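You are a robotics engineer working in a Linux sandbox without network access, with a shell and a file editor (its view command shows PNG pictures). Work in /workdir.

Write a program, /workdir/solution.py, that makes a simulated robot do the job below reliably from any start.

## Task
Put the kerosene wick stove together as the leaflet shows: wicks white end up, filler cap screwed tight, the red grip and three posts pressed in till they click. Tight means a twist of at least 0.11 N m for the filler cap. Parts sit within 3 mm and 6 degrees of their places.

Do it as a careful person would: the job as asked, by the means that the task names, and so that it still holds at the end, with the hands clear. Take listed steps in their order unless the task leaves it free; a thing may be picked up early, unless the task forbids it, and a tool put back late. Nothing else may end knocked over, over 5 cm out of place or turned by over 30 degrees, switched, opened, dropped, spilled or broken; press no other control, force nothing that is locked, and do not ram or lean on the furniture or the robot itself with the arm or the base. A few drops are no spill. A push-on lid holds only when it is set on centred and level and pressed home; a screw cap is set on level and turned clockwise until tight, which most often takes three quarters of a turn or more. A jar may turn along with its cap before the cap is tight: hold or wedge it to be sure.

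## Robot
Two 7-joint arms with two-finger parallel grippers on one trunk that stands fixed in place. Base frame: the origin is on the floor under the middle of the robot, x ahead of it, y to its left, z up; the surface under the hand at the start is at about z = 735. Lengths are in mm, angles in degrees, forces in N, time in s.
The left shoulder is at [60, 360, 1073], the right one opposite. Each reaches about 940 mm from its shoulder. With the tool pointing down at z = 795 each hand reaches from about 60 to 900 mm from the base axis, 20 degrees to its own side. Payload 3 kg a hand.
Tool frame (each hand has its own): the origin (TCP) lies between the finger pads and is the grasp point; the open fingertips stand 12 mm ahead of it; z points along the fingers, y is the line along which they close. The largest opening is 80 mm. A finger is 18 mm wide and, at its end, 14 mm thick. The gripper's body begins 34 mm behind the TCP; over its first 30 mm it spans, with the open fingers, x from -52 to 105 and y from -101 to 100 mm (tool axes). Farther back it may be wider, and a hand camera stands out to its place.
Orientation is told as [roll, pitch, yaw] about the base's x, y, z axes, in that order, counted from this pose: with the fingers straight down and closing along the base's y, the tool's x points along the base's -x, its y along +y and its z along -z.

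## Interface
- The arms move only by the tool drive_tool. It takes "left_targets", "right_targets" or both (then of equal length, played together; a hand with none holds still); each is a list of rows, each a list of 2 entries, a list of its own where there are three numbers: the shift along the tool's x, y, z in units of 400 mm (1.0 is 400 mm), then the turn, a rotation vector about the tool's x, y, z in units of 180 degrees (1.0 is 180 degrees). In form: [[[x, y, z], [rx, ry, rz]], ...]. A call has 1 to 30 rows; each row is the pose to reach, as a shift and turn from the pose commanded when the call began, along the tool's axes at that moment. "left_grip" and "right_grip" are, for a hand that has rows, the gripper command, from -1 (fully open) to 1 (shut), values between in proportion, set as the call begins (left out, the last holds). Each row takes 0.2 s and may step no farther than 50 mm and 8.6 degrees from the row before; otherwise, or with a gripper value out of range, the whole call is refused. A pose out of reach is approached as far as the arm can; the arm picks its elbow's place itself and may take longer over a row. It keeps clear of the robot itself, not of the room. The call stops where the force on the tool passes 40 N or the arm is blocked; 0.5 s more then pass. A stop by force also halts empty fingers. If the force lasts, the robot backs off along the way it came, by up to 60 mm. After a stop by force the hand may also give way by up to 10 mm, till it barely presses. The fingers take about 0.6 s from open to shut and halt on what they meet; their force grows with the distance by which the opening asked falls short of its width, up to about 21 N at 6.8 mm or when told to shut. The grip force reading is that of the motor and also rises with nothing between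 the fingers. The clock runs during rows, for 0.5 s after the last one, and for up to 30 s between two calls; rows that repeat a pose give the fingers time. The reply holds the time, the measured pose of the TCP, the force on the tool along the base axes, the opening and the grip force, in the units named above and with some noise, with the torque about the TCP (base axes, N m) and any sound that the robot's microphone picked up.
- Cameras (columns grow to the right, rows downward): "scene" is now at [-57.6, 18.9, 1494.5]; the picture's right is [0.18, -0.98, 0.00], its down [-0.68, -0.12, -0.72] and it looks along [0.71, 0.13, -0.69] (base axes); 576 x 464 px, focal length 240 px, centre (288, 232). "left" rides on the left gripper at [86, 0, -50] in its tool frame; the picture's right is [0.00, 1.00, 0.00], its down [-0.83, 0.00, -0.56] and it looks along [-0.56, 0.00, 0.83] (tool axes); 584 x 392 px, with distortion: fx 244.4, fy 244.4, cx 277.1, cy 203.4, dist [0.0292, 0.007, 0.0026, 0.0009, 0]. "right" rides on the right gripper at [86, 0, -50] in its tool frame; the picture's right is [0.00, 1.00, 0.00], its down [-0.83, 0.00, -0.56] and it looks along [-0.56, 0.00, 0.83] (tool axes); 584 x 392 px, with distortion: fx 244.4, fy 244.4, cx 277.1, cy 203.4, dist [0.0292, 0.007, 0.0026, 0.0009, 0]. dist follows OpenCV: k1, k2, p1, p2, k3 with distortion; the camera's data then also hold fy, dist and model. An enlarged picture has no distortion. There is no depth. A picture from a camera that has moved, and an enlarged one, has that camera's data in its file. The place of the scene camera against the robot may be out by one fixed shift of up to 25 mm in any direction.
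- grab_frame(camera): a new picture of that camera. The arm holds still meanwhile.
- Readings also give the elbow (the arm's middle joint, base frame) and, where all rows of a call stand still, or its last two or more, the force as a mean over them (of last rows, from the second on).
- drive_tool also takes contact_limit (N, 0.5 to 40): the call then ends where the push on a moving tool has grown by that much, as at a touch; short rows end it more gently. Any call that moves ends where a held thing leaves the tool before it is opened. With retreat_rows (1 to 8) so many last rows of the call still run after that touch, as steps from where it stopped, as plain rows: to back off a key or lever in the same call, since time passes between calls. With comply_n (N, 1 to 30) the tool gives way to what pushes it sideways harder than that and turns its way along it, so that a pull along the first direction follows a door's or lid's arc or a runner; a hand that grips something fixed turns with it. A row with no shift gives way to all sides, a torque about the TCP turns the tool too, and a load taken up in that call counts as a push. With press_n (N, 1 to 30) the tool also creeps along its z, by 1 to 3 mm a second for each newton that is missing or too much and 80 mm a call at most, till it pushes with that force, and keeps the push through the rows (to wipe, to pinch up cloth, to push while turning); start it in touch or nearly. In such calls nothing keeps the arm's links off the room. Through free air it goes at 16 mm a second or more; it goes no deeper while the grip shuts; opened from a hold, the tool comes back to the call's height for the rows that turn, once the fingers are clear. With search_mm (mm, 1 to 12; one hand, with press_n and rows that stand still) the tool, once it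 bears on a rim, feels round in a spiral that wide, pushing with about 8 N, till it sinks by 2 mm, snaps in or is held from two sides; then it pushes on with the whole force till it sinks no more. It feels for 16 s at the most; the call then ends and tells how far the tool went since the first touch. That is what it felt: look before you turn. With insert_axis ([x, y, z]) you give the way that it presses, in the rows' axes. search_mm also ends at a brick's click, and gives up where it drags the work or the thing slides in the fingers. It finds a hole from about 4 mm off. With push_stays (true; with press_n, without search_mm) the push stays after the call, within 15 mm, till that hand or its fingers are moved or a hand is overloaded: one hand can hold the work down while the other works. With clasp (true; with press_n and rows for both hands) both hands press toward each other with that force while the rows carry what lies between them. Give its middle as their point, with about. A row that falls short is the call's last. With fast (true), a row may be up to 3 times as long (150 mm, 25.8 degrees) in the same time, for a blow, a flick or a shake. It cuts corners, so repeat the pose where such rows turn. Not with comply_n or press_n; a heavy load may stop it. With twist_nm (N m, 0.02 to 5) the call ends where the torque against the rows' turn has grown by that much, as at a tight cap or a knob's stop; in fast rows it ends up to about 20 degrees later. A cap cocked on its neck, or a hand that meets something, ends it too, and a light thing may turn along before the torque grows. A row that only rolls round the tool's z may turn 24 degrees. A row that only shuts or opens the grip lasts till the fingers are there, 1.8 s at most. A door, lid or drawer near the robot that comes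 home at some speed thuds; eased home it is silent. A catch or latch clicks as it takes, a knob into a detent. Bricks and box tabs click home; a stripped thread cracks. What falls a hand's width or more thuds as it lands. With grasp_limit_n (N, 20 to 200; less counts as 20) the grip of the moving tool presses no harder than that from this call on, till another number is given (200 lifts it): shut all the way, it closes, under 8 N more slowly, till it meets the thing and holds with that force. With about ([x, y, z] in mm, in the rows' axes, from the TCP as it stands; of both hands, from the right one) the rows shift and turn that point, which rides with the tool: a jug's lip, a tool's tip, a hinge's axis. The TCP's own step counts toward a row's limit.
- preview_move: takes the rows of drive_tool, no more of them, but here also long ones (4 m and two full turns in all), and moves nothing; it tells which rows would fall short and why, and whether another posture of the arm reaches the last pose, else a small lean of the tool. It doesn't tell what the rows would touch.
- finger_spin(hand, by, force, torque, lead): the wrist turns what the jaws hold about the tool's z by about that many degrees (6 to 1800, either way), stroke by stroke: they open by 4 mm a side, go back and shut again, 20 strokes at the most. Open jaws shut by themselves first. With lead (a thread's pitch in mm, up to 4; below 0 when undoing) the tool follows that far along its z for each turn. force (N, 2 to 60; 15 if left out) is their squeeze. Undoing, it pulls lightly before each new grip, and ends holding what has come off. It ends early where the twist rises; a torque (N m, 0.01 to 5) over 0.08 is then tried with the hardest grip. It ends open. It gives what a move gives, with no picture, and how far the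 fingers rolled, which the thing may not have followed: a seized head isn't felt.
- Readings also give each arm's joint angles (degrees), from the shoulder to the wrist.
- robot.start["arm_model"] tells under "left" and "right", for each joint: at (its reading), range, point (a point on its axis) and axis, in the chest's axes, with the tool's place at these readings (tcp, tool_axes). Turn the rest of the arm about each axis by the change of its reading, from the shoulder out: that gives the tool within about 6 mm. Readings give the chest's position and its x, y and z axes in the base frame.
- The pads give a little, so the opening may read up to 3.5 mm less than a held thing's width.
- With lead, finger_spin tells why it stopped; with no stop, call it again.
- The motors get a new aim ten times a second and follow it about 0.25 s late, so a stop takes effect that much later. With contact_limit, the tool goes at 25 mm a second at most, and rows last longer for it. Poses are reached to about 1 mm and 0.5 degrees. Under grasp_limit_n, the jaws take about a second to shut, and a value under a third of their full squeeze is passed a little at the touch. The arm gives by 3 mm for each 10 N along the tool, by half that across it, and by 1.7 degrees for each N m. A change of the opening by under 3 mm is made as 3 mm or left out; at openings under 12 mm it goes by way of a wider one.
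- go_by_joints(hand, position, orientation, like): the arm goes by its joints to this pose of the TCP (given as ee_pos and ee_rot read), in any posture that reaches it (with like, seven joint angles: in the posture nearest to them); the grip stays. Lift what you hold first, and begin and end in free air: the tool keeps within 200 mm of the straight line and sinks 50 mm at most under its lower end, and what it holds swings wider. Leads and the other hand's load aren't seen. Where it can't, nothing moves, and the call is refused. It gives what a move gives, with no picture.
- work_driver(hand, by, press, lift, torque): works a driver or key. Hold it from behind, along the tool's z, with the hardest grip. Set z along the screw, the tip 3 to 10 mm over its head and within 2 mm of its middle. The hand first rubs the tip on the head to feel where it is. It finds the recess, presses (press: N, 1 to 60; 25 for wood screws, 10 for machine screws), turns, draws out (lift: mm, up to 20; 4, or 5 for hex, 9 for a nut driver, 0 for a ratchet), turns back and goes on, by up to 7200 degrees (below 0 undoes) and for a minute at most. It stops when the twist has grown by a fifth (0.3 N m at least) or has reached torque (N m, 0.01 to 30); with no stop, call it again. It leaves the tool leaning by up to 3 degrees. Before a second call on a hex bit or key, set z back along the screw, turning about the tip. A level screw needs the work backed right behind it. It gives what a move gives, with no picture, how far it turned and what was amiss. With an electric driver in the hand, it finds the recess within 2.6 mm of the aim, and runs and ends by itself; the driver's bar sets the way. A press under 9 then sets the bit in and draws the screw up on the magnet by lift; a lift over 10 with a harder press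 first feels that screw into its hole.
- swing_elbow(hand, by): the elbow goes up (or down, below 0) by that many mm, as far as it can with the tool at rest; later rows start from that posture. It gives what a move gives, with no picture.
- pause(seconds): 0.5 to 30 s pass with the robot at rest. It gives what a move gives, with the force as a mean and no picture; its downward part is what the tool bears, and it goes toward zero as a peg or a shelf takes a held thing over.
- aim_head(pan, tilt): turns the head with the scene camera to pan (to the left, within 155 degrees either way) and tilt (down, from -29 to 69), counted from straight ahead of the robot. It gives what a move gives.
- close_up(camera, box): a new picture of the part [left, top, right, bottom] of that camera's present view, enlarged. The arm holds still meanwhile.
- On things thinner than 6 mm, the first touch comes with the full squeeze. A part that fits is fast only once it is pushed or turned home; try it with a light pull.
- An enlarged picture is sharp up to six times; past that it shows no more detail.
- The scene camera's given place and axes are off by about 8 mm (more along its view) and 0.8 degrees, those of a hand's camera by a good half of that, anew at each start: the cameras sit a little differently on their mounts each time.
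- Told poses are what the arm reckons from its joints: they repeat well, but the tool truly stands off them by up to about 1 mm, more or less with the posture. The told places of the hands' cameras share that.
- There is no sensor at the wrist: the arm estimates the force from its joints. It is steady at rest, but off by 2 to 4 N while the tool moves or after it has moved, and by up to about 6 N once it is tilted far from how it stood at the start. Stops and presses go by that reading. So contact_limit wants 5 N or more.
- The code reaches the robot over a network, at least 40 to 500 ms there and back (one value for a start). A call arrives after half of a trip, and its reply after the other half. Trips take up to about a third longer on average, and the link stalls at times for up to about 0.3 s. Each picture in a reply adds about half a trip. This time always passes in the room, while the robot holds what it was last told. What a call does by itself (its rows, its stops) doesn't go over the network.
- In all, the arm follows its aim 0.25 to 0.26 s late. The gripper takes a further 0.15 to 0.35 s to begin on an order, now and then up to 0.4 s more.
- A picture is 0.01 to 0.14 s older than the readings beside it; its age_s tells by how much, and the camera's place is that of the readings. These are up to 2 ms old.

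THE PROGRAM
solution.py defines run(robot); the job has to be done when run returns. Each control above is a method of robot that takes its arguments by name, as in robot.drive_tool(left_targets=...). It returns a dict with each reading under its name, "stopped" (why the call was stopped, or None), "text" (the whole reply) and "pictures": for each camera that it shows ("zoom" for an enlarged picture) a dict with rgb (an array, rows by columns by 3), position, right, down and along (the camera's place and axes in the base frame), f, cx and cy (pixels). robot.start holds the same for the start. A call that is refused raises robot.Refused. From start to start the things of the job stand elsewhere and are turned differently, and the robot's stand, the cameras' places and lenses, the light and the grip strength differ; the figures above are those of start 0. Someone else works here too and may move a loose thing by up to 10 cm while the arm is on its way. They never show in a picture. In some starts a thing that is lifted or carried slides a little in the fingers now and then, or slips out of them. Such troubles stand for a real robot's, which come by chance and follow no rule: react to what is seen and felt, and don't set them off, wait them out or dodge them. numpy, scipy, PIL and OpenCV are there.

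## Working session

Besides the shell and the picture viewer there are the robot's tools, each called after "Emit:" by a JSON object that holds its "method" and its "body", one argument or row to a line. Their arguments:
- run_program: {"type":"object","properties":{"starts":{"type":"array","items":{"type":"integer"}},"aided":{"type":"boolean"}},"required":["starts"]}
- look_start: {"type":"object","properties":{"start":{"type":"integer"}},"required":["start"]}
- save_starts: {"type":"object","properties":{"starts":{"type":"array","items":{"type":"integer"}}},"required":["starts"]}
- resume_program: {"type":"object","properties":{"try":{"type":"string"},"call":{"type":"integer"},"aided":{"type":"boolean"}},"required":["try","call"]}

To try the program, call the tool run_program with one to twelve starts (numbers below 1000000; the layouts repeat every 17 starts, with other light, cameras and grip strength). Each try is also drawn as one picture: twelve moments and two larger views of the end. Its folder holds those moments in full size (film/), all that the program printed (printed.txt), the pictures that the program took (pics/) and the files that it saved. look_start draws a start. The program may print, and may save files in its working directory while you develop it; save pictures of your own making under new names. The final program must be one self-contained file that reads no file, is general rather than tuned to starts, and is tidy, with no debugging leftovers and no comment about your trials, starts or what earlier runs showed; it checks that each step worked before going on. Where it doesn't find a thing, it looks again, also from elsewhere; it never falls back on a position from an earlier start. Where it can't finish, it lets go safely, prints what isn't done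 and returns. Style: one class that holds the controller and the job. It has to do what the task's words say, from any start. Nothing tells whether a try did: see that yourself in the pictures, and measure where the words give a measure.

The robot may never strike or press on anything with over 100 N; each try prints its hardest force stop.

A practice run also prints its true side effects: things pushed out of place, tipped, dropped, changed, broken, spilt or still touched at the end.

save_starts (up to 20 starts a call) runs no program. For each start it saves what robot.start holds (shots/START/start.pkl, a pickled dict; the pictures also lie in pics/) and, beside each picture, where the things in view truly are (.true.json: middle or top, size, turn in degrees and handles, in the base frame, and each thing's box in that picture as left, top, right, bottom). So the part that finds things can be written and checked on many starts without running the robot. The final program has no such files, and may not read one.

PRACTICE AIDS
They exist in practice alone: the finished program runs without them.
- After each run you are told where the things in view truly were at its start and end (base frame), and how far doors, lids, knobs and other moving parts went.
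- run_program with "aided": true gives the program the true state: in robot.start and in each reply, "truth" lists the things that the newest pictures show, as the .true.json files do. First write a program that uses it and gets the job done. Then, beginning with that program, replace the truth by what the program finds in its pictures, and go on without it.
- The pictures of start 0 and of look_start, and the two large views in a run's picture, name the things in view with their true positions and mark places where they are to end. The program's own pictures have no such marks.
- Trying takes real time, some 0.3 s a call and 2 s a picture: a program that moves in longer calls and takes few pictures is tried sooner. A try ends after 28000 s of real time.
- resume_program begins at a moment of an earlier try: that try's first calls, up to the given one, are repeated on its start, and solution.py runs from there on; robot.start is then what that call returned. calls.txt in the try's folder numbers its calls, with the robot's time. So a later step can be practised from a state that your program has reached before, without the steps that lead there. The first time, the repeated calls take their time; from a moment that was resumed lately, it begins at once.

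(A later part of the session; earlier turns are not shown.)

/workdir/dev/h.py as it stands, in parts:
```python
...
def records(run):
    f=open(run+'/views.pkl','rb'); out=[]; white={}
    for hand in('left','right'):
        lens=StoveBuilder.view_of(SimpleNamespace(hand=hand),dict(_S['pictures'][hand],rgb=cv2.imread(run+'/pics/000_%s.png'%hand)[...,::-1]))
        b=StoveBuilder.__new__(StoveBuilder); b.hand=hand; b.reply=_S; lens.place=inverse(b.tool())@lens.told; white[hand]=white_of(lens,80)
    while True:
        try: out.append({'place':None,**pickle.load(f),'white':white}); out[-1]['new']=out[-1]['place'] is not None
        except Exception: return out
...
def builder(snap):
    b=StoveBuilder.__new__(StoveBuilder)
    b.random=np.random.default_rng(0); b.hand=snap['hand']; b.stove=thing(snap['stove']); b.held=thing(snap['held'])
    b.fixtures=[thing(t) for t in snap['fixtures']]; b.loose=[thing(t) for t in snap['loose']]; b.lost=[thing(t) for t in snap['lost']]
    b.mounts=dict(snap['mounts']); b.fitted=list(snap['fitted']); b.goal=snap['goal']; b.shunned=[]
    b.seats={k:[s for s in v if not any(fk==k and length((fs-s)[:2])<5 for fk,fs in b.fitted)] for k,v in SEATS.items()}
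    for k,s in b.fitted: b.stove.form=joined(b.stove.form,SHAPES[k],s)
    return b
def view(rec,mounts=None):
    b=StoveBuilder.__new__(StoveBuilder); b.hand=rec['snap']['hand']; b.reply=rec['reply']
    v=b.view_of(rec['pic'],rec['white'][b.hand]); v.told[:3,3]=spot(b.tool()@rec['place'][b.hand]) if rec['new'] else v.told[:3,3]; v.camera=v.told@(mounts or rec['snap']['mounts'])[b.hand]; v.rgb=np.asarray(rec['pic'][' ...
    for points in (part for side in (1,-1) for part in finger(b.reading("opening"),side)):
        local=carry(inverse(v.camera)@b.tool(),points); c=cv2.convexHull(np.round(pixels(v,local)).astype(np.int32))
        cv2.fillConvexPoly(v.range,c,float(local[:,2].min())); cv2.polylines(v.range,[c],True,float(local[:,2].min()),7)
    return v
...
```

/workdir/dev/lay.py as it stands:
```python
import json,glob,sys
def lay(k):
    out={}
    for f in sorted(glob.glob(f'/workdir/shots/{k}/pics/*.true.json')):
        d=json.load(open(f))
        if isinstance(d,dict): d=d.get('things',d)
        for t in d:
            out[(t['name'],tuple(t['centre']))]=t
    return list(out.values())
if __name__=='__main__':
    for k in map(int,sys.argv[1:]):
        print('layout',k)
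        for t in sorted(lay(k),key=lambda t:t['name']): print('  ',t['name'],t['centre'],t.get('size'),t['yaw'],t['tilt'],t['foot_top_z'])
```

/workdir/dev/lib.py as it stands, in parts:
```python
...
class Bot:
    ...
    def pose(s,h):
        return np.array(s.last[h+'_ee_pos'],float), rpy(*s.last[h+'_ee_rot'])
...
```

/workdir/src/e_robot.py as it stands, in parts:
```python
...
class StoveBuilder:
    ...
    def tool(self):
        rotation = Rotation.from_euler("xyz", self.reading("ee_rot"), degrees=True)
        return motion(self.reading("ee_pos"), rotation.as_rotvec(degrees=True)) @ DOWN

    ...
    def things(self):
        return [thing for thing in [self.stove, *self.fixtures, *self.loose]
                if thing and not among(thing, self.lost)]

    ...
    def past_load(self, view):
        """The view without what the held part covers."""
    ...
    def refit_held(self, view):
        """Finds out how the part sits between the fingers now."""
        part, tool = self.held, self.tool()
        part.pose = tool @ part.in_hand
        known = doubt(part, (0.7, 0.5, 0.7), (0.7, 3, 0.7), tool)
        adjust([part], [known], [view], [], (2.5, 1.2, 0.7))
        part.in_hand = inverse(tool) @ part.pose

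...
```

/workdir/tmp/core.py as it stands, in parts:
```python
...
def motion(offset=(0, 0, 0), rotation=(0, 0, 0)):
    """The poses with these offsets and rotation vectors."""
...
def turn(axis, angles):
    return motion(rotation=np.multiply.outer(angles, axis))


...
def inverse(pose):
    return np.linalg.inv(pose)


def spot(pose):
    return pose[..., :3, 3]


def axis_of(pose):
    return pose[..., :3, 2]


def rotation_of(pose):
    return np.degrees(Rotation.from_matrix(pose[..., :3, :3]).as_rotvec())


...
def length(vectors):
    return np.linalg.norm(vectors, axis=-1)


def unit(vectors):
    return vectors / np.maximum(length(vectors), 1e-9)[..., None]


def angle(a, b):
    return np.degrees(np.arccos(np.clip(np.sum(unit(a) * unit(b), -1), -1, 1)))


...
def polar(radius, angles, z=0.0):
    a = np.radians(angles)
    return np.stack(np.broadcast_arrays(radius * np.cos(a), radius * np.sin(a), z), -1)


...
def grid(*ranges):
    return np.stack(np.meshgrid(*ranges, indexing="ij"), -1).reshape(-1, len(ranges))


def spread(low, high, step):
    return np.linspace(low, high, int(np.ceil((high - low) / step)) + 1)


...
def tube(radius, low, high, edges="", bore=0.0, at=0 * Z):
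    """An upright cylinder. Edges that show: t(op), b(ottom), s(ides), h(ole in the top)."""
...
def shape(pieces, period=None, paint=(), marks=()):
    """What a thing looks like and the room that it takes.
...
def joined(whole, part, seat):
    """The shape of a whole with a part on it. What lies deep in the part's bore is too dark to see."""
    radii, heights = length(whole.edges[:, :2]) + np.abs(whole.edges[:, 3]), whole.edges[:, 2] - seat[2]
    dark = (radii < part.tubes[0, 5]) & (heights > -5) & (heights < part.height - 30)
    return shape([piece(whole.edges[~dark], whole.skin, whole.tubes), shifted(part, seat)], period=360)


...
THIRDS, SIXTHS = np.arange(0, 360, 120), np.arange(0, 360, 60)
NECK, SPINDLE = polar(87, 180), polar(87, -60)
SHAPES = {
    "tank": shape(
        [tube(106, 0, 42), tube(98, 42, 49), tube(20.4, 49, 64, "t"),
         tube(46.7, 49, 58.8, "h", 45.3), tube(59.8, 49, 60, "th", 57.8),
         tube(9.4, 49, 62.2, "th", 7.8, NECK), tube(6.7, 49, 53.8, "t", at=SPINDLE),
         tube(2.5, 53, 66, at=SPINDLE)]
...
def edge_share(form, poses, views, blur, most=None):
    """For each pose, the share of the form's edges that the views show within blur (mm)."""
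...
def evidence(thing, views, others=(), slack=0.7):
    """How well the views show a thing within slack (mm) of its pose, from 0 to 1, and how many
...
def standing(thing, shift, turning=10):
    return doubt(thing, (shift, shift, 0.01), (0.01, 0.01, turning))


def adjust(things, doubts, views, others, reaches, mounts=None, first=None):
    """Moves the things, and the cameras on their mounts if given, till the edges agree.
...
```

```bash
cd /workdir && cat > dev/s2.py <<'EOF'
# refits of the stove from grazing views, with and without side edges
from h import *
import re
def tank_sides():
    return shape(
        [tube(106, 0, 42), tube(98, 42, 49), tube(20.4, 49, 64, "t"),
         tube(46.7, 49, 58.8, "h", 45.3), tube(59.8, 49, 60, "ths", 57.8),
         tube(9.4, 49, 62.2, "th", 7.8, NECK), tube(6.7, 49, 53.8, "t", at=SPINDLE),
         tube(2.5, 53, 66, at=SPINDLE)]
        + [tube(9, 49, 70, "ths", 7.5, at) for at in polar(36, SIXTHS)]
        + [tube(10.8, 49, 68, "ths", 9, at) for at in polar(84, THIRDS)], period=360)
for run in sorted(glob.glob('runs/02[14]_*')):
    log=open(run+'/log.txt').read()
    ns={int(m) for m in re.findall(r'refit #(\d+) tank',log)}
    for r in records(run):
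        if r['n'] not in ns: continue
        b=builder(r['snap']); b.reply=r['reply']; v=view(r)
        tilt=angle(axis_of(v.tool),-Z)
        if tilt<33: continue
        v=b.past_load(v); s=b.stove; p0=s.pose.copy()
        eye=spot(v.camera)-(spot(p0)+65*Z); elev=90-angle(eye,Z)
        fw=unit(-eye*(1,1,0)); sd=np.cross(Z,fw)
        res=[]
        for form in (s.form,None):
            if form is None:
                form=tank_sides()
                for k,se in b.fitted: form=joined(form,SHAPES[k],se)
            s.form=form
            for off in (0,-2,2):
                s.pose=motion(off*fw)@p0
                adjust([s],[standing(s,3,.4)],[v],b.things(),(3,1.5,.8))
                d=spot(s.pose)-spot(p0); res.append('%4.1f %4.1f e%.2f'%(d@fw,d@sd,evidence(s,[v],b.things())[0]))
        print(run[5:],r['n'],b.hand[0],r['where'][-2][:5],'t%2.0f el%3.0f'%(tilt,elev),' | '.join(res[:3]),'  ##  ',' | '.join(res[3:]))
EOF
python dev/s2.py
```

```text
021_start18 195 r put t35 el 23 -2.9 -1.0 e0.47 | -3.2 -0.9 e0.48 | -1.8 -1.1 e0.40   ##   -2.7 -1.1 e0.46 | -3.0 -1.1 e0.46 | -1.7 -1.1 e0.40
021_start18 209 r put t35 el 21 -0.5 -1.2 e0.42 | -0.7 -1.0 e0.41 | -0.3 -1.2 e0.42   ##   -0.4 -1.3 e0.43 | -0.6 -1.1 e0.43 | -0.2 -1.3 e0.43
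021_start25 301 r put t35 el 70  0.3 -0.5 e0.47 | -1.8 -0.9 e0.39 |  0.5 -0.5 e0.46   ##    0.4 -0.3 e0.45 | -1.7 -0.5 e0.36 |  0.6 -0.0 e0.46
021_start25 446 l put t35 el 62 -0.6 -0.4 e0.56 | -1.7 -0.9 e0.62 |  0.2 -0.1 e0.52   ##   -0.5 -0.3 e0.52 | -1.8 -1.0 e0.59 |  0.3 -0.0 e0.49
021_start25 472 l put t35 el 61 -0.2 -0.3 e0.48 | -1.0 -0.9 e0.51 |  0.4  0.2 e0.37   ##   -0.1 -0.3 e0.47 | -1.0 -0.6 e0.48 |  0.4 -0.1 e0.40
021_start36 192 l put t50 el 11  2.1  0.3 e0.47 |  2.0  0.3 e0.47 |  2.2  0.3 e0.47   ##    2.1  0.4 e0.46 |  2.0  0.3 e0.46 |  2.2  0.4 e0.47
021_start40 117 r put t45 el  8  0.0  1.0 e0.47 | -0.7  1.2 e0.46 |  0.5  1.0 e0.46   ##    0.2  0.9 e0.44 | -1.0  1.2 e0.44 |  0.4  1.6 e0.48
021_start40 183 l put t40 el 17  0.1 -0.4 e0.52 |  0.1 -0.3 e0.52 |  0.2 -0.4 e0.52   ##    0.1 -0.3 e0.51 |  0.0 -0.3 e0.51 |  0.1 -0.3 e0.51
021_start40 197 r put t45 el 11 -0.1  0.6 e0.42 | -0.7  0.4 e0.42 |  0.1  0.7 e0.42   ##    0.3  0.8 e0.42 | -0.7  0.5 e0.40 |  0.5  0.9 e0.42
021_start40 289 l put t35 el 23  0.2 -0.1 e0.56 |  0.2 -0.1 e0.56 |  0.2 -0.1 e0.56   ##    0.2 -0.1 e0.55 |  0.2 -0.1 e0.55 |  0.2 -0.1 e0.55
021_start46 205 l put t50 el 10  2.3 -0.4 e0.46 |  1.6 -0.4 e0.46 |  3.4 -0.7 e0.46   ##    1.4 -0.3 e0.45 |  1.1 -0.4 e0.45 |  2.2 -0.2 e0.44
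021_start46 219 l put t50 el 10  0.6  1.0 e0.47 |  0.2  1.2 e0.48 |  1.6  0.6 e0.45   ##    0.6  1.1 e0.46 |  0.1  1.3 e0.47 |  1.4  0.9 e0.44
024_start28 208 r put t35 el 31 -0.1 -0.1 e0.49 | -0.5 -0.3 e0.48 |  0.2  0.2 e0.48   ##    0.0 -0.0 e0.49 | -0.3 -0.3 e0.47 |  0.3  0.1 e0.47
024_start28 212 r leave t34 el 32 -0.1 -0.0 e0.49 | -0.2 -0.2 e0.48 |  0.1  0.3 e0.49   ##   -0.0  0.2 e0.49 | -0.2 -0.1 e0.47 |  0.2  0.3 e0.49
024_start37 141 l put t60 el  2  0.1  0.0 e0.50 | -0.6  0.2 e0.49 |  2.5  0.9 e0.47   ##   -0.4 -0.1 e0.48 | -0.5 -0.1 e0.49 | -0.4 -0.1 e0.49
024_start37 145 l leave t61 el  3  3.1 -0.4 e0.49 |  1.1 -0.7 e0.49 |  4.3 -0.1 e0.49   ##   -0.2 -0.3 e0.47 | -0.4 -0.3 e0.47 |  1.1  0.1 e0.47
024_start39 160 r put t55 el  6  0.8  0.2 e0.49 |  0.6  0.2 e0.49 |  0.9  0.2 e0.49   ##    0.8  0.2 e0.49 |  0.7  0.2 e0.49 |  0.8  0.2 e0.49
024_start39 165 r leave t54 el  9  0.1 -0.1 e0.50 |  0.0 -0.1 e0.50 |  0.1 -0.1 e0.50   ##    0.0 -0.1 e0.49 |  0.0 -0.1 e0.49 |  0.1 -0.1 e0.49
024_start39 230 r put t45 el 82 -0.1  0.3 e0.58 | -0.2  0.3 e0.58 |  0.0  0.3 e0.58   ##   -0.1  0.3 e0.56 | -0.2  0.3 e0.56 | -0.0  0.3 e0.56
024_start39 238 r leave t45 el 83  0.2  0.8 e0.59 | -0.1  0.6 e0.59 |  0.2  0.8 e0.59   ##    0.2  0.9 e0.57 | -0.2  0.6 e0.56 |  0.2  0.8 e0.57
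024_start41 154 l put t55 el 10 -0.0 -0.1 e0.49 | -0.1 -0.1 e0.49 |  0.0 -0.1 e0.49   ##    0.0 -0.1 e0.48 | -0.0 -0.1 e0.48 |  0.0 -0.1 e0.48
024_start41 158 l leave t56 el 11  0.3  0.2 e0.50 |  0.3  0.2 e0.50 |  0.3  0.2 e0.50   ##    0.3  0.3 e0.49 |  0.2  0.3 e0.49 |  0.3  0.3 e0.49
024_start41 180 r put t50 el 10 -1.4  0.1 e0.40 | -2.2  0.1 e0.41 |  0.2  0.1 e0.37   ##   -0.5  0.3 e0.40 | -1.5  0.3 e0.40 | -0.1  0.3 e0.39
024_start41 184 r leave t50 el 11  0.4  0.1 e0.46 |  0.3  0.1 e0.46 |  0.6  0.0 e0.47   ##    0.7  0.1 e0.46 |  0.5  0.1 e0.46 |  0.8  0.1 e0.46
024_start63 188 l put t60 el  4  0.4  0.3 e0.50 |  0.1  0.3 e0.50 |  1.1  0.0 e0.50   ##    0.0  0.4 e0.49 |  0.0  0.4 e0.49 |  0.1  0.4 e0.49
024_start63 192 l leave t61 el  4 -0.5 -0.6 e0.46 | -0.6 -0.6 e0.46 | -0.1 -0.7 e0.46   ##   -0.6 -0.5 e0.46 | -0.6 -0.5 e0.46 | -0.6 -0.5 e0.46
024_start63 205 r put t60 el  6  0.1 -0.8 e0.52 | -0.3 -0.9 e0.52 |  0.2 -0.8 e0.53   ##    0.1 -0.7 e0.52 |  0.1 -0.7 e0.52 |  0.2 -0.7 e0.52
024_start63 209 r leave t60 el  7  0.1 -0.2 e0.49 | -0.2 -0.3 e0.49 |  0.4 -0.3 e0.49   ##    0.4 -0.3 e0.49 |  0.2 -0.3 e0.49 |  0.5 -0.3 e0.49
024_start77 168 l put t60 el  5  3.7 -0.6 e0.36 |  2.2 -0.4 e0.35 |  5.0 -0.4 e0.36   ##    0.3  0.2 e0.34 | -0.8  0.2 e0.34 |  3.6  0.2 e0.35
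024_start77 177 l put t60 el  4  4.6  1.1 e0.52 |  3.5  0.9 e0.50 |  5.3  1.0 e0.52   ##    3.9  0.9 e0.49 |  2.7  0.7 e0.47 |  4.1  0.9 e0.49
024_start77 186 l put t60 el  4  2.4 -0.3 e0.42 |  1.7 -0.2 e0.43 |  3.7  0.7 e0.41   ##    1.7 -0.2 e0.41 |  0.4  0.1 e0.40 |  3.6  0.3 e0.39
024_start77 192 l leave t60 el  8  1.1  0.7 e0.39 |  0.2  0.2 e0.39 |  1.5  0.9 e0.39   ##    0.6  0.5 e0.37 | -0.3  0.1 e0.36 |  1.5  0.8 e0.37
024_start77 210 l put t35 el 29  2.5  0.1 e0.33 |  0.2  0.2 e0.23 |  4.7 -0.3 e0.55   ##    2.4 -0.2 e0.32 |  0.2  0.1 e0.23 |  4.7 -0.4 e0.53
024_start77 215 l leave t34 el 31 -0.1  0.1 e0.55 | -0.2  0.1 e0.55 |  0.2  0.1 e0.53   ##   -0.1  0.2 e0.53 | -0.3  0.2 e0.54 |  0.1  0.2 e0.52
```

```bash
cd /workdir && cat > dev/s3.py <<'EOF'
# wide search for the held part's pose
from h import *
import re
def slid(part,v,tool):
    x,z,t=grid(spread(-6,6,1.5),spread(-15,15,1.5),spread(-14,14,2)).T
    down=-Z
    side=unit(np.cross(tool[:3,1],Z))
    poses=motion(spot(tool)+np.outer(x,side)+np.outer(z,Z))@turn(tool[:3,1],t)@motion(-spot(tool))@part.pose
    sc=edge_share(part.form,poses,[v],0.7)
    k=np.argmax(sc); return poses[k],(x[k],z[k],t[k])
for run in sorted(glob.glob('runs/02[14]_*')):
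    log=open(run+'/log.txt').read()
    ns={int(m) for m in re.findall(r'refit_held #(\d+)',log)}
    for r in records(run):
        if r['n'] not in ns: continue
        b=builder(r['snap']); b.reply=r['reply']; v=view(r); part=b.held
        b.refit_held(v); e0=evidence(part,[v]); p0=part.pose
        t0=time.time(); p,k=slid(part,v,v.tool); part.in_hand=inverse(v.tool)@p; b.refit_held(v); e1=evidence(part,[v])
        d=spot(inverse(p0)@part.pose)
        if length(d)>1.5 or e0[0]<0.3: print(run[5:],r['n'],part.kind,'e0 %.2f/%.2f e1 %.2f/%.2f'%(*e0,*e1),d,'a%.1f'%length(rotation_of(inverse(p0)@part.pose)),k,'%.1fs'%(time.time()-t0))
EOF
python dev/s3.py
```

```text
021_start18 74 red grip e0 0.58/0.44 e1 0.61/0.42 [-3.3  -0.25  1.79] a5.8 (np.float64(-1.5), np.float64(1.5), np.float64(6.0)) 0.0s
021_start18 86 filler cap e0 0.65/0.38 e1 0.63/0.41 [-2.75 -0.04  0.11] a9.6 (np.float64(0.0), np.float64(0.0), np.float64(10.0)) 0.0s
021_start18 109 red grip e0 0.60/0.44 e1 0.71/0.44 [-3.5  -0.09 -1.15] a12.2 (np.float64(0.0), np.float64(-1.5), np.float64(12.0)) 0.0s
021_start18 134 filler cap e0 0.56/0.38 e1 0.52/0.43 [ 2.11  0.27 -2.95] a3.5 (np.float64(3.0), np.float64(-3.0), np.float64(4.0)) 0.0s
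021_start18 157 wick e0 0.59/0.40 e1 0.58/0.41 [ 1.27 -0.1  -1.42] a2.7 (np.float64(3.0), np.float64(-1.5), np.float64(2.0)) 0.1s
021_start18 169 wick e0 0.49/0.41 e1 0.52/0.45 [ 1.33  0.21 -1.52] a2.6 (np.float64(3.0), np.float64(-1.5), np.float64(2.0)) 0.0s
021_start18 181 wick e0 0.64/0.40 e1 0.60/0.43 [ 1.38  0.02 -1.38] a2.6 (np.float64(3.0), np.float64(-1.5), np.float64(2.0)) 0.1s
021_start18 209 wick e0 0.41/0.36 e1 0.51/0.38 [-10.47   0.02  -0.94] a14.3 (np.float64(-1.5), np.float64(0.0), np.float64(14.0)) 0.0s
021_start18 222 post e0 0.48/0.48 e1 0.57/0.29 [-6.53 -0.1  13.56] a2.0 (np.float64(-3.0), np.float64(13.5), np.float64(2.0)) 0.0s
021_start18 234 post e0 0.49/0.50 e1 0.61/0.29 [-4.75 -0.16  9.3 ] a4.1 (np.float64(3.0), np.float64(9.0), np.float64(4.0)) 0.0s
021_start18 247 post e0 0.56/0.45 e1 0.58/0.43 [-1.45 -0.05  3.2 ] a2.3 (np.float64(-6.0), np.float64(3.0), np.float64(-2.0)) 0.0s
021_start18 260 drum e0 0.54/0.04 e1 0.19/0.28 [ 15.23   0.19 -13.87] a8.4 (np.float64(0.0), np.float64(-15.0), np.float64(-8.0)) 0.1s
021_start18 275 wick e0 0.39/0.41 e1 0.53/0.47 [-9.06 -0.27  6.68] a12.4 (np.float64(-1.5), np.float64(6.0), np.float64(12.0)) 0.0s
021_start18 292 wick e0 0.54/0.40 e1 0.50/0.41 [ 1.32 -0.01 -1.25] a2.6 (np.float64(3.0), np.float64(-1.5), np.float64(2.0)) 0.0s
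021_start18 306 narrow sleeve e0 0.53/0.48 e1 0.60/0.53 [ 0.54 -0.1  -1.42] a0.7 (np.float64(1.5), np.float64(-1.5), np.float64(0.0)) 0.1s
021_start18 319 wide sleeve e0 0.49/0.42 e1 0.65/0.44 [-0.54  0.53 -2.6 ] a2.0 (np.float64(3.0), np.float64(-3.0), np.float64(2.0)) 0.1s
021_start18 332 drum e0 0.44/0.21 e1 0.61/0.21 [ 2.52  0.24 -1.66] a0.1 (np.float64(-3.0), np.float64(-1.5), np.float64(0.0)) 0.1s
021_start18 345 spreader e0 0.53/0.51 e1 0.48/0.48 [2.6  0.02 0.56] a8.9 (np.float64(-1.5), np.float64(0.0), np.float64(-10.0)) 0.0s
021_start18 358 post e0 0.35/0.47 e1 0.41/0.28 [32.44 -0.1  17.08] a14.3 (np.float64(6.0), np.float64(13.5), np.float64(-14.0)) 0.0s
021_start18 386 post e0 0.33/0.52 e1 0.37/0.50 [-10.84   0.14   0.75] a7.1 (np.float64(3.0), np.float64(0.0), np.float64(8.0)) 0.1s
021_start18 411 post e0 0.72/0.45 e1 0.66/0.57 [  4.58  -0.15 -14.31] a5.5 (np.float64(-6.0), np.float64(-15.0), np.float64(-6.0)) 0.0s
021_start18 436 post e0 0.25/0.52 e1 0.40/0.55 [-16.67   0.5   -8.66] a9.8 (np.float64(3.0), np.float64(-10.5), np.float64(10.0)) 0.0s
021_start25 76 filler cap e0 0.65/0.39 e1 0.58/0.46 [ 4.98 -0.09 -4.63] a2.7 (np.float64(6.0), np.float64(-4.5), np.float64(2.0)) 0.1s
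021_start25 88 red grip e0 0.60/0.40 e1 0.57/0.44 [ 0.59 -0.15 -2.71] a12.4 (np.float64(4.5), np.float64(-3.0), np.float64(12.0)) 0.0s
021_start25 161 wick e0 0.61/0.41 e1 0.57/0.43 [ 1.32  0.   -1.42] a2.8 (np.float64(3.0), np.float64(-1.5), np.float64(2.0)) 0.1s
021_start25 269 wide sleeve e0 0.31/0.23 e1 0.70/0.25 [-5.86  0.16 -4.56] a2.0 (np.float64(-3.0), np.float64(-4.5), np.float64(2.0)) 0.1s
021_start25 287 drum e0 0.40/0.22 e1 0.72/0.22 [ 7.93  0.01 -0.79] a6.6 (np.float64(-4.5), np.float64(-1.5), np.float64(-6.0)) 0.1s
021_start25 301 drum e0 0.49/0.22 e1 0.66/0.23 [-8.2   0.32 -9.04] a1.9 (np.float64(-4.5), np.float64(-9.0), np.float64(2.0)) 0.1s
021_start25 329 post e0 0.61/0.48 e1 0.56/0.52 [-16.26   0.63   0.15] a9.9 (np.float64(3.0), np.float64(-1.5), np.float64(10.0)) 0.0s
021_start25 348 post e0 0.65/0.48 e1 0.62/0.45 [-2.01  0.08  4.44] a2.2 (np.float64(-6.0), np.float64(4.5), np.float64(-2.0)) 0.0s
021_start25 393 post e0 0.61/0.48 e1 0.56/0.48 [-15.53  -0.32   0.12] a9.5 (np.float64(3.0), np.float64(-1.5), np.float64(10.0)) 0.0s
021_start25 420 post e0 0.29/0.55 e1 0.33/0.62 [-13.05  -0.11 -12.82] a6.3 (np.float64(0.0), np.float64(-13.5), np.float64(6.0)) 0.0s
021_start25 446 post e0 0.56/0.40 e1 0.54/0.47 [  2.51  -0.18 -13.48] a2.5 (np.float64(-3.0), np.float64(-13.5), np.float64(-2.0)) 0.0s
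021_start25 472 post e0 0.51/0.41 e1 0.60/0.45 [  2.67  -0.17 -13.32] a3.6 (np.float64(-4.5), np.float64(-13.5), np.float64(-4.0)) 0.0s
021_start34 73 wick e0 0.60/0.24 e1 0.72/0.26 [ 3.75  0.33 -3.93] a6.3 (np.float64(6.0), np.float64(-4.5), np.float64(8.0)) 0.1s
021_start34 85 red grip e0 0.59/0.40 e1 0.49/0.42 [1.87 0.05 9.39] a13.9 (np.float64(6.0), np.float64(9.0), np.float64(14.0)) 0.0s
021_start34 138 filler cap e0 0.64/0.41 e1 0.64/0.46 [-5.58  0.15  1.37] a3.4 (np.float64(-4.5), np.float64(1.5), np.float64(4.0)) 0.0s
021_start34 161 wick e0 0.43/0.38 e1 0.54/0.24 [-12.16  -0.21  12.42] a10.1 (np.float64(-6.0), np.float64(12.0), np.float64(10.0)) 0.0s
021_start34 174 wick e0 0.70/0.41 e1 0.71/0.43 [ 1.35  0.27 -1.51] a2.6 (np.float64(3.0), np.float64(-1.5), np.float64(2.0)) 0.0s
021_start34 188 wick e0 0.50/0.41 e1 0.47/0.47 [-3.17  0.09  2.85] a2.3 (np.float64(-4.5), np.float64(3.0), np.float64(-2.0)) 0.0s
021_start34 201 wick e0 0.67/0.40 e1 0.52/0.43 [ 2.99 -0.03  9.33] a4.1 (np.float64(6.0), np.float64(9.0), np.float64(4.0)) 0.0s
021_start34 215 wick e0 0.61/0.40 e1 0.48/0.50 [ 7.08  0.12 12.2 ] a1.6 (np.float64(6.0), np.float64(12.0), np.float64(-2.0)) 0.0s
021_start34 229 post e0 0.59/0.47 e1 0.57/0.50 [  6.83   0.18 -12.77] a6.0 (np.float64(-4.5), np.float64(-13.5), np.float64(-6.0)) 0.0s
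021_start34 272 narrow sleeve e0 0.51/0.45 e1 0.58/0.49 [ 0.63 -0.04 -1.56] a0.7 (np.float64(1.5), np.float64(-1.5), np.float64(0.0)) 0.1s
021_start34 289 wide sleeve e0 0.37/0.26 e1 0.57/0.28 [-1.71  0.53 -3.1 ] a0.5 (np.float64(-1.5), np.float64(-3.0), np.float64(0.0)) 0.1s
021_start34 302 drum e0 0.53/0.20 e1 0.53/0.19 [ 0.21  0.09 -1.55] a0.1 (np.float64(0.0), np.float64(-1.5), np.float64(0.0)) 0.1s
021_start34 330 post e0 0.48/0.43 e1 0.66/0.45 [ 3.27 -0.12 -0.48] a0.3 (np.float64(3.0), np.float64(0.0), np.float64(0.0)) 0.0s
021_start34 356 post e0 0.62/0.50 e1 0.82/0.31 [-2.23  0.04  6.07] a2.0 (np.float64(1.5), np.float64(6.0), np.float64(2.0)) 0.0s
021_start34 383 post e0 0.28/0.55 e1 0.45/0.62 [14.34  0.21 15.28] a9.9 (np.float64(-6.0), np.float64(13.5), np.float64(-10.0)) 0.0s
021_start34 403 post e0 0.36/0.41 e1 0.62/0.48 [  3.12  -0.08 -13.31] a3.8 (np.float64(-4.5), np.float64(-13.5), np.float64(-4.0)) 0.0s
021_start36 93 filler cap e0 0.54/0.39 e1 0.48/0.43 [ 0.36 -0.03 12.35] a14.4 (np.float64(4.5), np.float64(12.0), np.float64(14.0)) 0.0s
021_start36 131 red grip e0 0.60/0.26 e1 0.67/0.44 [ -0.58  -0.36 -11.53] a7.1 (np.float64(-3.0), np.float64(-10.5), np.float64(-6.0)) 0.0s
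021_start36 169 filler cap e0 0.62/0.39 e1 0.63/0.39 [ 4.97  0.07 -2.7 ] a2.0 (np.float64(4.5), np.float64(-3.0), np.float64(-2.0)) 0.0s
021_start36 192 wick e0 0.54/0.38 e1 0.61/0.38 [9.08 0.03 1.69] a7.8 (np.float64(4.5), np.float64(0.0), np.float64(-8.0)) 0.0s
021_start36 206 wick e0 0.43/0.38 e1 0.50/0.36 [ 2.68 -0.31 -3.02] a2.9 (np.float64(4.5), np.float64(-3.0), np.float64(2.0)) 0.0s
021_start36 220 wick e0 0.24/0.40 e1 0.54/0.36 [ 4.84 -0.31 -5.96] a2.0 (np.float64(6.0), np.float64(-6.0), np.float64(2.0)) 0.0s
021_start36 233 wick e0 0.46/0.38 e1 0.44/0.40 [ 1.65  0.08 -1.62] a1.9 (np.float64(3.0), np.float64(-1.5), np.float64(2.0)) 0.0s
021_start36 260 wick e0 0.52/0.41 e1 0.48/0.34 [-1.91 -0.    2.69] a6.7 (np.float64(-6.0), np.float64(1.5), np.float64(-8.0)) 0.0s
021_start36 274 narrow sleeve e0 0.54/0.63 e1 0.63/0.65 [ 0.65 -0.   -1.71] a0.7 (np.float64(1.5), np.float64(-1.5), np.float64(0.0)) 0.1s
021_start36 289 wide sleeve e0 0.45/0.22 e1 0.54/0.23 [ 0.5  -0.04 -1.44] a0.3 (np.float64(0.0), np.float64(-1.5), np.float64(0.0)) 0.1s
021_start36 318 spreader e0 0.44/0.48 e1 0.47/0.52 [ 3.47 -0.12  3.44] a11.0 (np.float64(-1.5), np.float64(3.0), np.float64(-12.0)) 0.0s
021_start36 331 post e0 0.56/0.48 e1 0.58/0.52 [-11.47  -0.15   0.46] a5.3 (np.float64(-1.5), np.float64(0.0), np.float64(6.0)) 0.0s
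021_start36 355 post e0 0.44/0.57 e1 0.38/0.55 [-21.41   0.08   1.05] a12.5 (np.float64(4.5), np.float64(-1.5), np.float64(12.0)) 0.0s
021_start36 365 post e0 0.59/0.57 e1 0.64/0.55 [-1.1   0.01  1.54] a2.0 (np.float64(3.0), np.float64(1.5), np.float64(2.0)) 0.0s
021_start36 379 post e0 0.60/0.52 e1 0.61/0.52 [ 1.75  0.09 -0.2 ] a0.2 (np.float64(1.5), np.float64(0.0), np.float64(0.0)) 0.0s
021_start36 404 post e0 0.26/0.50 e1 0.40/0.53 [20.96  0.12  1.87] a13.9 (np.float64(-6.0), np.float64(-1.5), np.float64(-14.0)) 0.0s
021_start36 423 post e0 0.51/0.55 e1 0.53/0.64 [ 11.1    0.39 -12.81] a5.9 (np.float64(-1.5), np.float64(-13.5), np.float64(-6.0)) 0.0s
021_start36 432 post e0 0.53/0.53 e1 0.54/0.50 [-2.55  0.05  4.55] a0.2 (np.float64(-3.0), np.float64(4.5), np.float64(0.0)) 0.0s
021_start36 446 post e0 0.32/0.52 e1 0.30/0.52 [-24.55  -0.06   6.5 ] a14.5 (np.float64(3.0), np.float64(3.0), np.float64(14.0)) 0.0s
021_start40 117 red grip e0 0.61/0.60 e1 0.76/0.60 [3.08 0.16 0.64] a3.7 (np.float64(1.5), np.float64(0.0), np.float64(-4.0)) 0.1s
021_start40 160 filler cap e0 0.63/0.43 e1 0.70/0.45 [-6.87 -0.06  1.6 ] a3.6 (np.float64(-6.0), np.float64(1.5), np.float64(4.0)) 0.0s
021_start40 183 wick e0 0.62/0.38 e1 0.66/0.40 [ 2.86 -0.22  0.43] a10.0 (np.float64(-3.0), np.float64(-1.5), np.float64(-10.0)) 0.1s
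021_start40 197 wick e0 0.45/0.52 e1 0.54/0.50 [1.53 0.22 0.11] a0.4 (np.float64(1.5), np.float64(0.0), np.float64(0.0)) 0.0s
021_start40 225 wick e0 0.31/0.43 e1 0.37/0.41 [-7.59  0.05 -0.71] a12.8 (np.float64(0.0), np.float64(-1.5), np.float64(12.0)) 0.1s
021_start40 238 wick e0 0.46/0.43 e1 0.54/0.41 [ 3.7   0.31 -1.41] a1.2 (np.float64(3.0), np.float64(-1.5), np.float64(-2.0)) 0.1s
021_start40 260 wick e0 0.46/0.41 e1 0.48/0.43 [ 2.2  -0.02 -2.88] a3.8 (np.float64(4.5), np.float64(-3.0), np.float64(4.0)) 0.1s
021_start40 305 wick e0 0.49/0.36 e1 0.67/0.43 [ -2.89  -0.52 -11.14] a11.5 (np.float64(4.5), np.float64(-13.5), np.float64(12.0)) 0.1s
021_start40 333 wide sleeve e0 0.41/0.20 e1 0.65/0.31 [ 0.3  -0.26 -3.7 ] a1.0 (np.float64(1.5), np.float64(-4.5), np.float64(2.0)) 0.1s
021_start40 359 spreader e0 0.43/0.49 e1 0.42/0.49 [4.47 0.08 1.79] a10.0 (np.float64(0.0), np.float64(1.5), np.float64(-10.0)) 0.1s
021_start40 372 post e0 0.53/0.43 e1 0.56/0.55 [ -7.54   1.03 -14.82] a3.3 (np.float64(-1.5), np.float64(-15.0), np.float64(4.0)) 0.1s
021_start40 400 post e0 0.32/0.55 e1 0.33/0.59 [-23.79  -0.08   0.35] a14.3 (np.float64(3.0), np.float64(-3.0), np.float64(14.0)) 0.0s
021_start40 410 post e0 0.63/0.50 e1 0.57/0.52 [ 1.79 -0.06 -2.96] a0.2 (np.float64(1.5), np.float64(-3.0), np.float64(0.0)) 0.0s
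021_start40 423 post e0 0.57/0.48 e1 0.58/0.55 [  7.19   0.26 -13.04] a5.5 (np.float64(-3.0), np.float64(-13.5), np.float64(-6.0)) 0.1s
021_start40 433 post e0 0.53/0.52 e1 0.61/0.48 [ 1.6  -0.05 -2.74] a4.1 (np.float64(-6.0), np.float64(-3.0), np.float64(-4.0)) 0.0s
021_start40 445 post e0 0.63/0.47 e1 0.65/0.52 [ 4.72 -0.01 -9.88] a5.6 (np.float64(-6.0), np.float64(-10.5), np.float64(-6.0)) 0.1s
021_start40 455 post e0 0.54/0.47 e1 0.67/0.50 [-0.67  0.03  1.41] a1.9 (np.float64(3.0), np.float64(1.5), np.float64(2.0)) 0.0s
021_start40 468 post e0 0.36/0.52 e1 0.39/0.55 [-19.42   0.29  -0.07] a12.3 (np.float64(6.0), np.float64(-3.0), np.float64(12.0)) 0.1s
021_start40 477 post e0 0.62/0.55 e1 0.69/0.50 [-1.83  0.11  2.96] a0.2 (np.float64(-1.5), np.float64(3.0), np.float64(0.0)) 0.0s
021_start40 489 post e0 0.54/0.52 e1 0.52/0.66 [ -8.69  -0.48 -14.71] a4.1 (np.float64(0.0), np.float64(-15.0), np.float64(4.0)) 0.1s
021_start40 515 post e0 0.29/0.52 e1 0.32/0.59 [-11.42   0.26 -13.69] a8.2 (np.float64(4.5), np.float64(-15.0), np.float64(8.0)) 0.1s
021_start40 541 post e0 0.58/0.47 e1 0.56/0.45 [ 2.56 -0.1  -5.95] a2.2 (np.float64(-1.5), np.float64(-6.0), np.float64(-2.0)) 0.0s
021_start46 131 red grip e0 0.71/0.22 e1 0.67/0.46 [ 2.   -0.19 -8.44] a10.5 (np.float64(-1.5), np.float64(-7.5), np.float64(-10.0)) 0.1s
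021_start46 145 red grip e0 0.69/0.42 e1 0.78/0.44 [-4.1  -0.08  1.46] a3.8 (np.float64(-3.0), np.float64(1.5), np.float64(4.0)) 0.0s
021_start46 183 filler cap e0 0.53/0.32 e1 0.55/0.54 [-5.63  0.   -0.89] a8.0 (np.float64(-3.0), np.float64(0.0), np.float64(8.0)) 0.0s
021_start46 205 wick e0 0.38/0.50 e1 0.45/0.38 [5.19 0.05 0.45] a3.6 (np.float64(3.0), np.float64(0.0), np.float64(-4.0)) 0.1s
024_start28 84 filler cap e0 0.68/0.38 e1 0.68/0.39 [ 1.9  -0.23 -1.24] a1.0 (np.float64(1.5), np.float64(-1.5), np.float64(-2.0)) 0.1s
024_start28 154 wick e0 0.58/0.40 e1 0.61/0.40 [ 1.15  0.02 -1.51] a3.1 (np.float64(3.0), np.float64(-1.5), np.float64(4.0)) 0.0s
024_start28 168 wick e0 0.53/0.38 e1 0.61/0.38 [ 2.88 -0.05 -1.68] a0.1 (np.float64(3.0), np.float64(-1.5), np.float64(0.0)) 0.1s
024_start28 180 wick e0 0.50/0.38 e1 0.51/0.45 [ 2.92  0.   -2.93] a5.0 (np.float64(6.0), np.float64(-3.0), np.float64(4.0)) 0.0s
024_start28 236 narrow sleeve e0 0.48/0.50 e1 0.59/0.52 [ 0.86 -0.14 -1.64] a0.5 (np.float64(0.0), np.float64(-1.5), np.float64(0.0)) 0.1s
024_start28 265 drum e0 0.41/0.25 e1 0.49/0.27 [-3.34 -0.54  0.15] a0.3 (np.float64(-3.0), np.float64(0.0), np.float64(0.0)) 0.1s
024_start28 292 spreader e0 0.38/0.49 e1 0.33/0.48 [ 2.8  -0.14  3.37] a9.2 (np.float64(-1.5), np.float64(3.0), np.float64(-10.0)) 0.1s
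024_start28 305 post e0 0.52/0.48 e1 0.56/0.53 [ -6.84  -0.13 -13.5 ] a1.3 (np.float64(-4.5), np.float64(-13.5), np.float64(2.0)) 0.0s
024_start28 330 post e0 0.34/0.53 e1 0.37/0.52 [-6.81 -0.08  0.14] a3.6 (np.float64(0.0), np.float64(0.0), np.float64(4.0)) 0.1s
024_start28 357 post e0 0.29/0.52 e1 0.37/0.52 [-22.02  -0.26   1.07] a12.4 (np.float64(3.0), np.float64(-1.5), np.float64(12.0)) 0.1s
024_start37 92 red grip e0 0.75/0.42 e1 0.84/0.42 [-4.69 -0.23  1.8 ] a4.6 (np.float64(-3.0), np.float64(1.5), np.float64(4.0)) 0.0s
024_start37 141 wick e0 0.46/0.48 e1 0.62/0.48 [ 0.58 -0.21 -4.34] a9.2 (np.float64(-4.5), np.float64(-6.0), np.float64(-8.0)) 0.1s
024_start37 153 wick e0 0.40/0.43 e1 0.50/0.43 [-8.36 -0.31  1.75] a6.4 (np.float64(-4.5), np.float64(1.5), np.float64(6.0)) 0.0s
024_start37 166 wick e0 0.62/0.43 e1 0.64/0.43 [ 1.45 -0.4  -1.39] a2.4 (np.float64(3.0), np.float64(-1.5), np.float64(2.0)) 0.1s
024_start37 178 wick e0 0.73/0.36 e1 0.80/0.41 [-1.56 -0.11  1.29] a6.7 (np.float64(-6.0), np.float64(1.5), np.float64(-4.0)) 0.1s
024_start37 191 wick e0 0.48/0.40 e1 0.51/0.40 [ 1.59 -0.03 -1.32] a6.6 (np.float64(6.0), np.float64(-1.5), np.float64(6.0)) 0.0s
024_start37 204 drum e0 0.73/0.14 e1 0.63/0.30 [-3.45 -0.44 -8.68] a1.7 (np.float64(6.0), np.float64(-9.0), np.float64(2.0)) 0.1s
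024_start37 217 wick e0 0.50/0.40 e1 0.42/0.34 [-4.5  -0.04  5.98] a2.2 (np.float64(-3.0), np.float64(6.0), np.float64(2.0)) 0.0s
024_start37 284 post e0 0.53/0.48 e1 0.54/0.52 [-12.3   -0.06  -0.77] a7.3 (np.float64(1.5), np.float64(-1.5), np.float64(8.0)) 0.0s
024_start37 335 post e0 0.20/0.50 e1 0.32/0.57 [-26.43  -0.51 -10.22] a13.8 (np.float64(0.0), np.float64(-13.5), np.float64(14.0)) 0.0s
024_start39 83 filler cap e0 0.72/0.38 e1 0.64/0.45 [ 3.6  -0.1  -4.38] a3.5 (np.float64(4.5), np.float64(-4.5), np.float64(4.0)) 0.0s
024_start39 106 red grip e0 0.75/0.44 e1 0.75/0.44 [ 1.88 -0.04 -1.3 ] a1.2 (np.float64(1.5), np.float64(-1.5), np.float64(-2.0)) 0.0s
024_start39 130 filler cap e0 0.63/0.38 e1 0.62/0.41 [ 0.93  0.14 12.49] a14.0 (np.float64(4.5), np.float64(12.0), np.float64(14.0)) 0.0s
024_start39 160 wick e0 0.45/0.48 e1 0.47/0.47 [-5.02  0.03 -7.08] a2.1 (np.float64(-6.0), np.float64(-7.5), np.float64(-2.0)) 0.1s
024_start39 176 wick e0 0.64/0.41 e1 0.63/0.41 [ 1.37 -0.05 -1.63] a2.5 (np.float64(3.0), np.float64(-1.5), np.float64(2.0)) 0.0s
024_start39 230 wick e0 0.54/0.24 e1 0.48/0.34 [ -4.     0.12 -12.3 ] a2.8 (np.float64(-6.0), np.float64(-12.0), np.float64(-2.0)) 0.1s
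024_start39 274 wick e0 0.55/0.41 e1 0.54/0.48 [ 2.61 -0.02 -2.88] a6.7 (np.float64(6.0), np.float64(-3.0), np.float64(6.0)) 0.1s
024_start39 289 wick e0 0.51/0.41 e1 0.56/0.41 [ 0.88 -0.07 -1.41] a3.6 (np.float64(3.0), np.float64(-1.5), np.float64(4.0)) 0.0s
024_start39 302 narrow sleeve e0 0.54/0.68 e1 0.62/0.68 [ 0.45 -0.1  -1.43] a0.1 (np.float64(0.0), np.float64(-1.5), np.float64(0.0)) 0.1s
024_start39 330 drum e0 0.32/0.29 e1 0.66/0.34 [ 2.05  0.54 -2.59] a0.3 (np.float64(-1.5), np.float64(-3.0), np.float64(0.0)) 0.1s
024_start39 342 spreader e0 0.41/0.49 e1 0.39/0.54 [6.   0.06 3.78] a13.1 (np.float64(0.0), np.float64(3.0), np.float64(-12.0)) 0.0s
024_start39 355 post e0 0.54/0.48 e1 0.57/0.55 [-12.07   0.33  -0.69] a7.2 (np.float64(1.5), np.float64(-1.5), np.float64(8.0)) 0.0s
024_start39 382 post e0 0.24/0.55 e1 0.32/0.62 [ 9.44  0.26 12.54] a5.5 (np.float64(-1.5), np.float64(12.0), np.float64(-6.0)) 0.0s
024_start41 83 filler cap e0 0.67/0.39 e1 0.66/0.39 [ 1.8  -0.01 -1.21] a0.9 (np.float64(1.5), np.float64(-1.5), np.float64(-2.0)) 0.1s
024_start41 154 wick e0 0.42/0.50 e1 0.46/0.36 [ 5.94 -0.2   1.48] a12.9 (np.float64(-1.5), np.float64(-1.5), np.float64(-14.0)) 0.0s
024_start41 180 wick e0 0.54/0.48 e1 0.60/0.36 [ 1.06 -0.04  1.2 ] a12.0 (np.float64(-6.0), np.float64(-1.5), np.float64(-12.0)) 0.0s
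024_start41 203 wick e0 0.66/0.41 e1 0.52/0.48 [ 3.03 -0.07 10.42] a0.2 (np.float64(3.0), np.float64(10.5), np.float64(0.0)) 0.0s
024_start41 218 wick e0 0.56/0.36 e1 0.50/0.52 [11.1   0.01  1.56] a8.6 (np.float64(6.0), np.float64(0.0), np.float64(-8.0)) 0.0s
024_start41 247 wick e0 0.40/0.41 e1 0.39/0.43 [-8.43 -0.16  1.85] a9.2 (np.float64(-3.0), np.float64(1.5), np.float64(10.0)) 0.0s
024_start41 260 wick e0 0.55/0.41 e1 0.52/0.50 [-8.98  0.06 10.76] a4.9 (np.float64(-6.0), np.float64(10.5), np.float64(4.0)) 0.1s
024_start41 300 wide sleeve e0 0.37/0.27 e1 0.65/0.26 [-0.51  0.19 -1.74] a0.5 (np.float64(-1.5), np.float64(-1.5), np.float64(0.0)) 0.1s
024_start41 313 drum e0 0.44/0.29 e1 0.55/0.28 [-2.85  1.1  -0.41] a0.6 (np.float64(-3.0), np.float64(0.0), np.float64(0.0)) 0.1s
024_start41 327 spreader e0 0.41/0.48 e1 0.29/0.48 [ 2.73 -0.06  3.53] a10.0 (np.float64(-1.5), np.float64(3.0), np.float64(-10.0)) 0.0s
024_start41 340 post e0 0.53/0.48 e1 0.47/0.47 [-13.05  -0.07  -0.42] a7.7 (np.float64(1.5), np.float64(-1.5), np.float64(8.0)) 0.0s
024_start41 365 post e0 0.32/0.55 e1 0.41/0.50 [-13.77   0.14   0.58] a5.7 (np.float64(-3.0), np.float64(0.0), np.float64(6.0)) 0.0s
024_start41 414 pan support e0 0.61/0.43 e1 0.70/0.46 [-0.67 -0.04 -3.43] a4.3 (np.float64(-1.5), np.float64(0.0), np.float64(-4.0)) 0.1s
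024_start63 120 red grip e0 0.65/0.22 e1 0.64/0.38 [-6.08 -0.01 -7.89] a14.2 (np.float64(-1.5), np.float64(-10.5), np.float64(14.0)) 0.0s
024_start63 163 filler cap e0 0.60/0.41 e1 0.71/0.45 [-3.91 -0.07  1.29] a2.7 (np.float64(-3.0), np.float64(1.5), np.float64(2.0)) 0.0s
024_start63 188 wick e0 0.49/0.50 e1 0.49/0.53 [ 5.89 -0.04  1.31] a5.5 (np.float64(3.0), np.float64(0.0), np.float64(-6.0)) 0.0s
024_start63 205 wick e0 0.57/0.53 e1 0.59/0.52 [4.4  0.04 0.44] a8.2 (np.float64(0.0), np.float64(-1.5), np.float64(-8.0)) 0.0s
024_start63 220 wick e0 0.37/0.33 e1 0.54/0.38 [ 3.05 -0.33 -6.07] a1.9 (np.float64(4.5), np.float64(-6.0), np.float64(0.0)) 0.0s
024_start63 234 wick e0 0.49/0.29 e1 0.60/0.36 [ 2.85 -0.15 -6.01] a2.5 (np.float64(4.5), np.float64(-6.0), np.float64(2.0)) 0.0s
024_start63 313 spreader e0 0.43/0.49 e1 0.45/0.54 [3.26 0.04 3.75] a13.7 (np.float64(-3.0), np.float64(3.0), np.float64(-12.0)) 0.0s
024_start63 326 post e0 0.52/0.48 e1 0.54/0.52 [-11.59  -0.86  -2.54] a5.4 (np.float64(-1.5), np.float64(-3.0), np.float64(6.0)) 0.0s
024_start63 352 post e0 0.60/0.48 e1 0.48/0.52 [-12.66  -0.19  -2.9 ] a9.9 (np.float64(6.0), np.float64(-4.5), np.float64(10.0)) 0.0s
024_start63 375 post e0 0.29/0.53 e1 0.32/0.50 [-24.33   0.12   1.13] a13.0 (np.float64(0.0), np.float64(-1.5), np.float64(12.0)) 0.0s
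024_start77 95 red grip e0 0.60/0.40 e1 0.59/0.42 [ 2.61  0.05 -1.32] a3.8 (np.float64(1.5), np.float64(-1.5), np.float64(-4.0)) 0.0s
024_start77 118 red grip e0 0.70/0.44 e1 0.80/0.44 [-4.42 -0.17  1.68] a4.8 (np.float64(-3.0), np.float64(1.5), np.float64(4.0)) 0.0s
024_start77 168 wick e0 0.50/0.50 e1 0.48/0.50 [6.   0.04 1.18] a5.7 (np.float64(3.0), np.float64(0.0), np.float64(-6.0)) 0.0s
024_start77 177 wick e0 0.23/0.48 e1 0.45/0.48 [ 7.5  -0.17  4.17] a11.2 (np.float64(1.5), np.float64(1.5), np.float64(-12.0)) 0.0s
024_start77 186 wick e0 0.36/0.50 e1 0.49/0.50 [11.17  0.02  6.11] a12.6 (np.float64(4.5), np.float64(3.0), np.float64(-12.0)) 0.0s
024_start77 236 wick e0 0.52/0.41 e1 0.48/0.22 [-13.21   0.    12.83] a11.9 (np.float64(-6.0), np.float64(12.0), np.float64(12.0)) 0.0s
024_start77 250 wick e0 0.42/0.38 e1 0.43/0.40 [ 1.46 -0.1  -1.63] a2.4 (np.float64(3.0), np.float64(-1.5), np.float64(2.0)) 0.0s
024_start77 302 wide sleeve e0 0.31/0.22 e1 0.39/0.37 [ 0.6  -0.61 -3.88] a1.9 (np.float64(3.0), np.float64(-4.5), np.float64(2.0)) 0.1s
024_start77 315 drum e0 0.24/0.20 e1 0.53/0.24 [ 2.4   1.07 -2.83] a0.6 (np.float64(-3.0), np.float64(-3.0), np.float64(0.0)) 0.1s
024_start77 343 post e0 0.56/0.47 e1 0.60/0.48 [-12.1   -0.45   0.4 ] a5.6 (np.float64(-1.5), np.float64(0.0), np.float64(6.0)) 0.0s
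024_start77 368 post e0 0.34/0.55 e1 0.42/0.55 [-9.45 -0.46 -0.61] a6.2 (np.float64(3.0), np.float64(-1.5), np.float64(6.0)) 0.1s
024_start77 395 post e0 0.36/0.60 e1 0.40/0.62 [-21.75  -0.06 -12.97] a10.7 (np.float64(0.0), np.float64(-15.0), np.float64(10.0)) 0.1s
```

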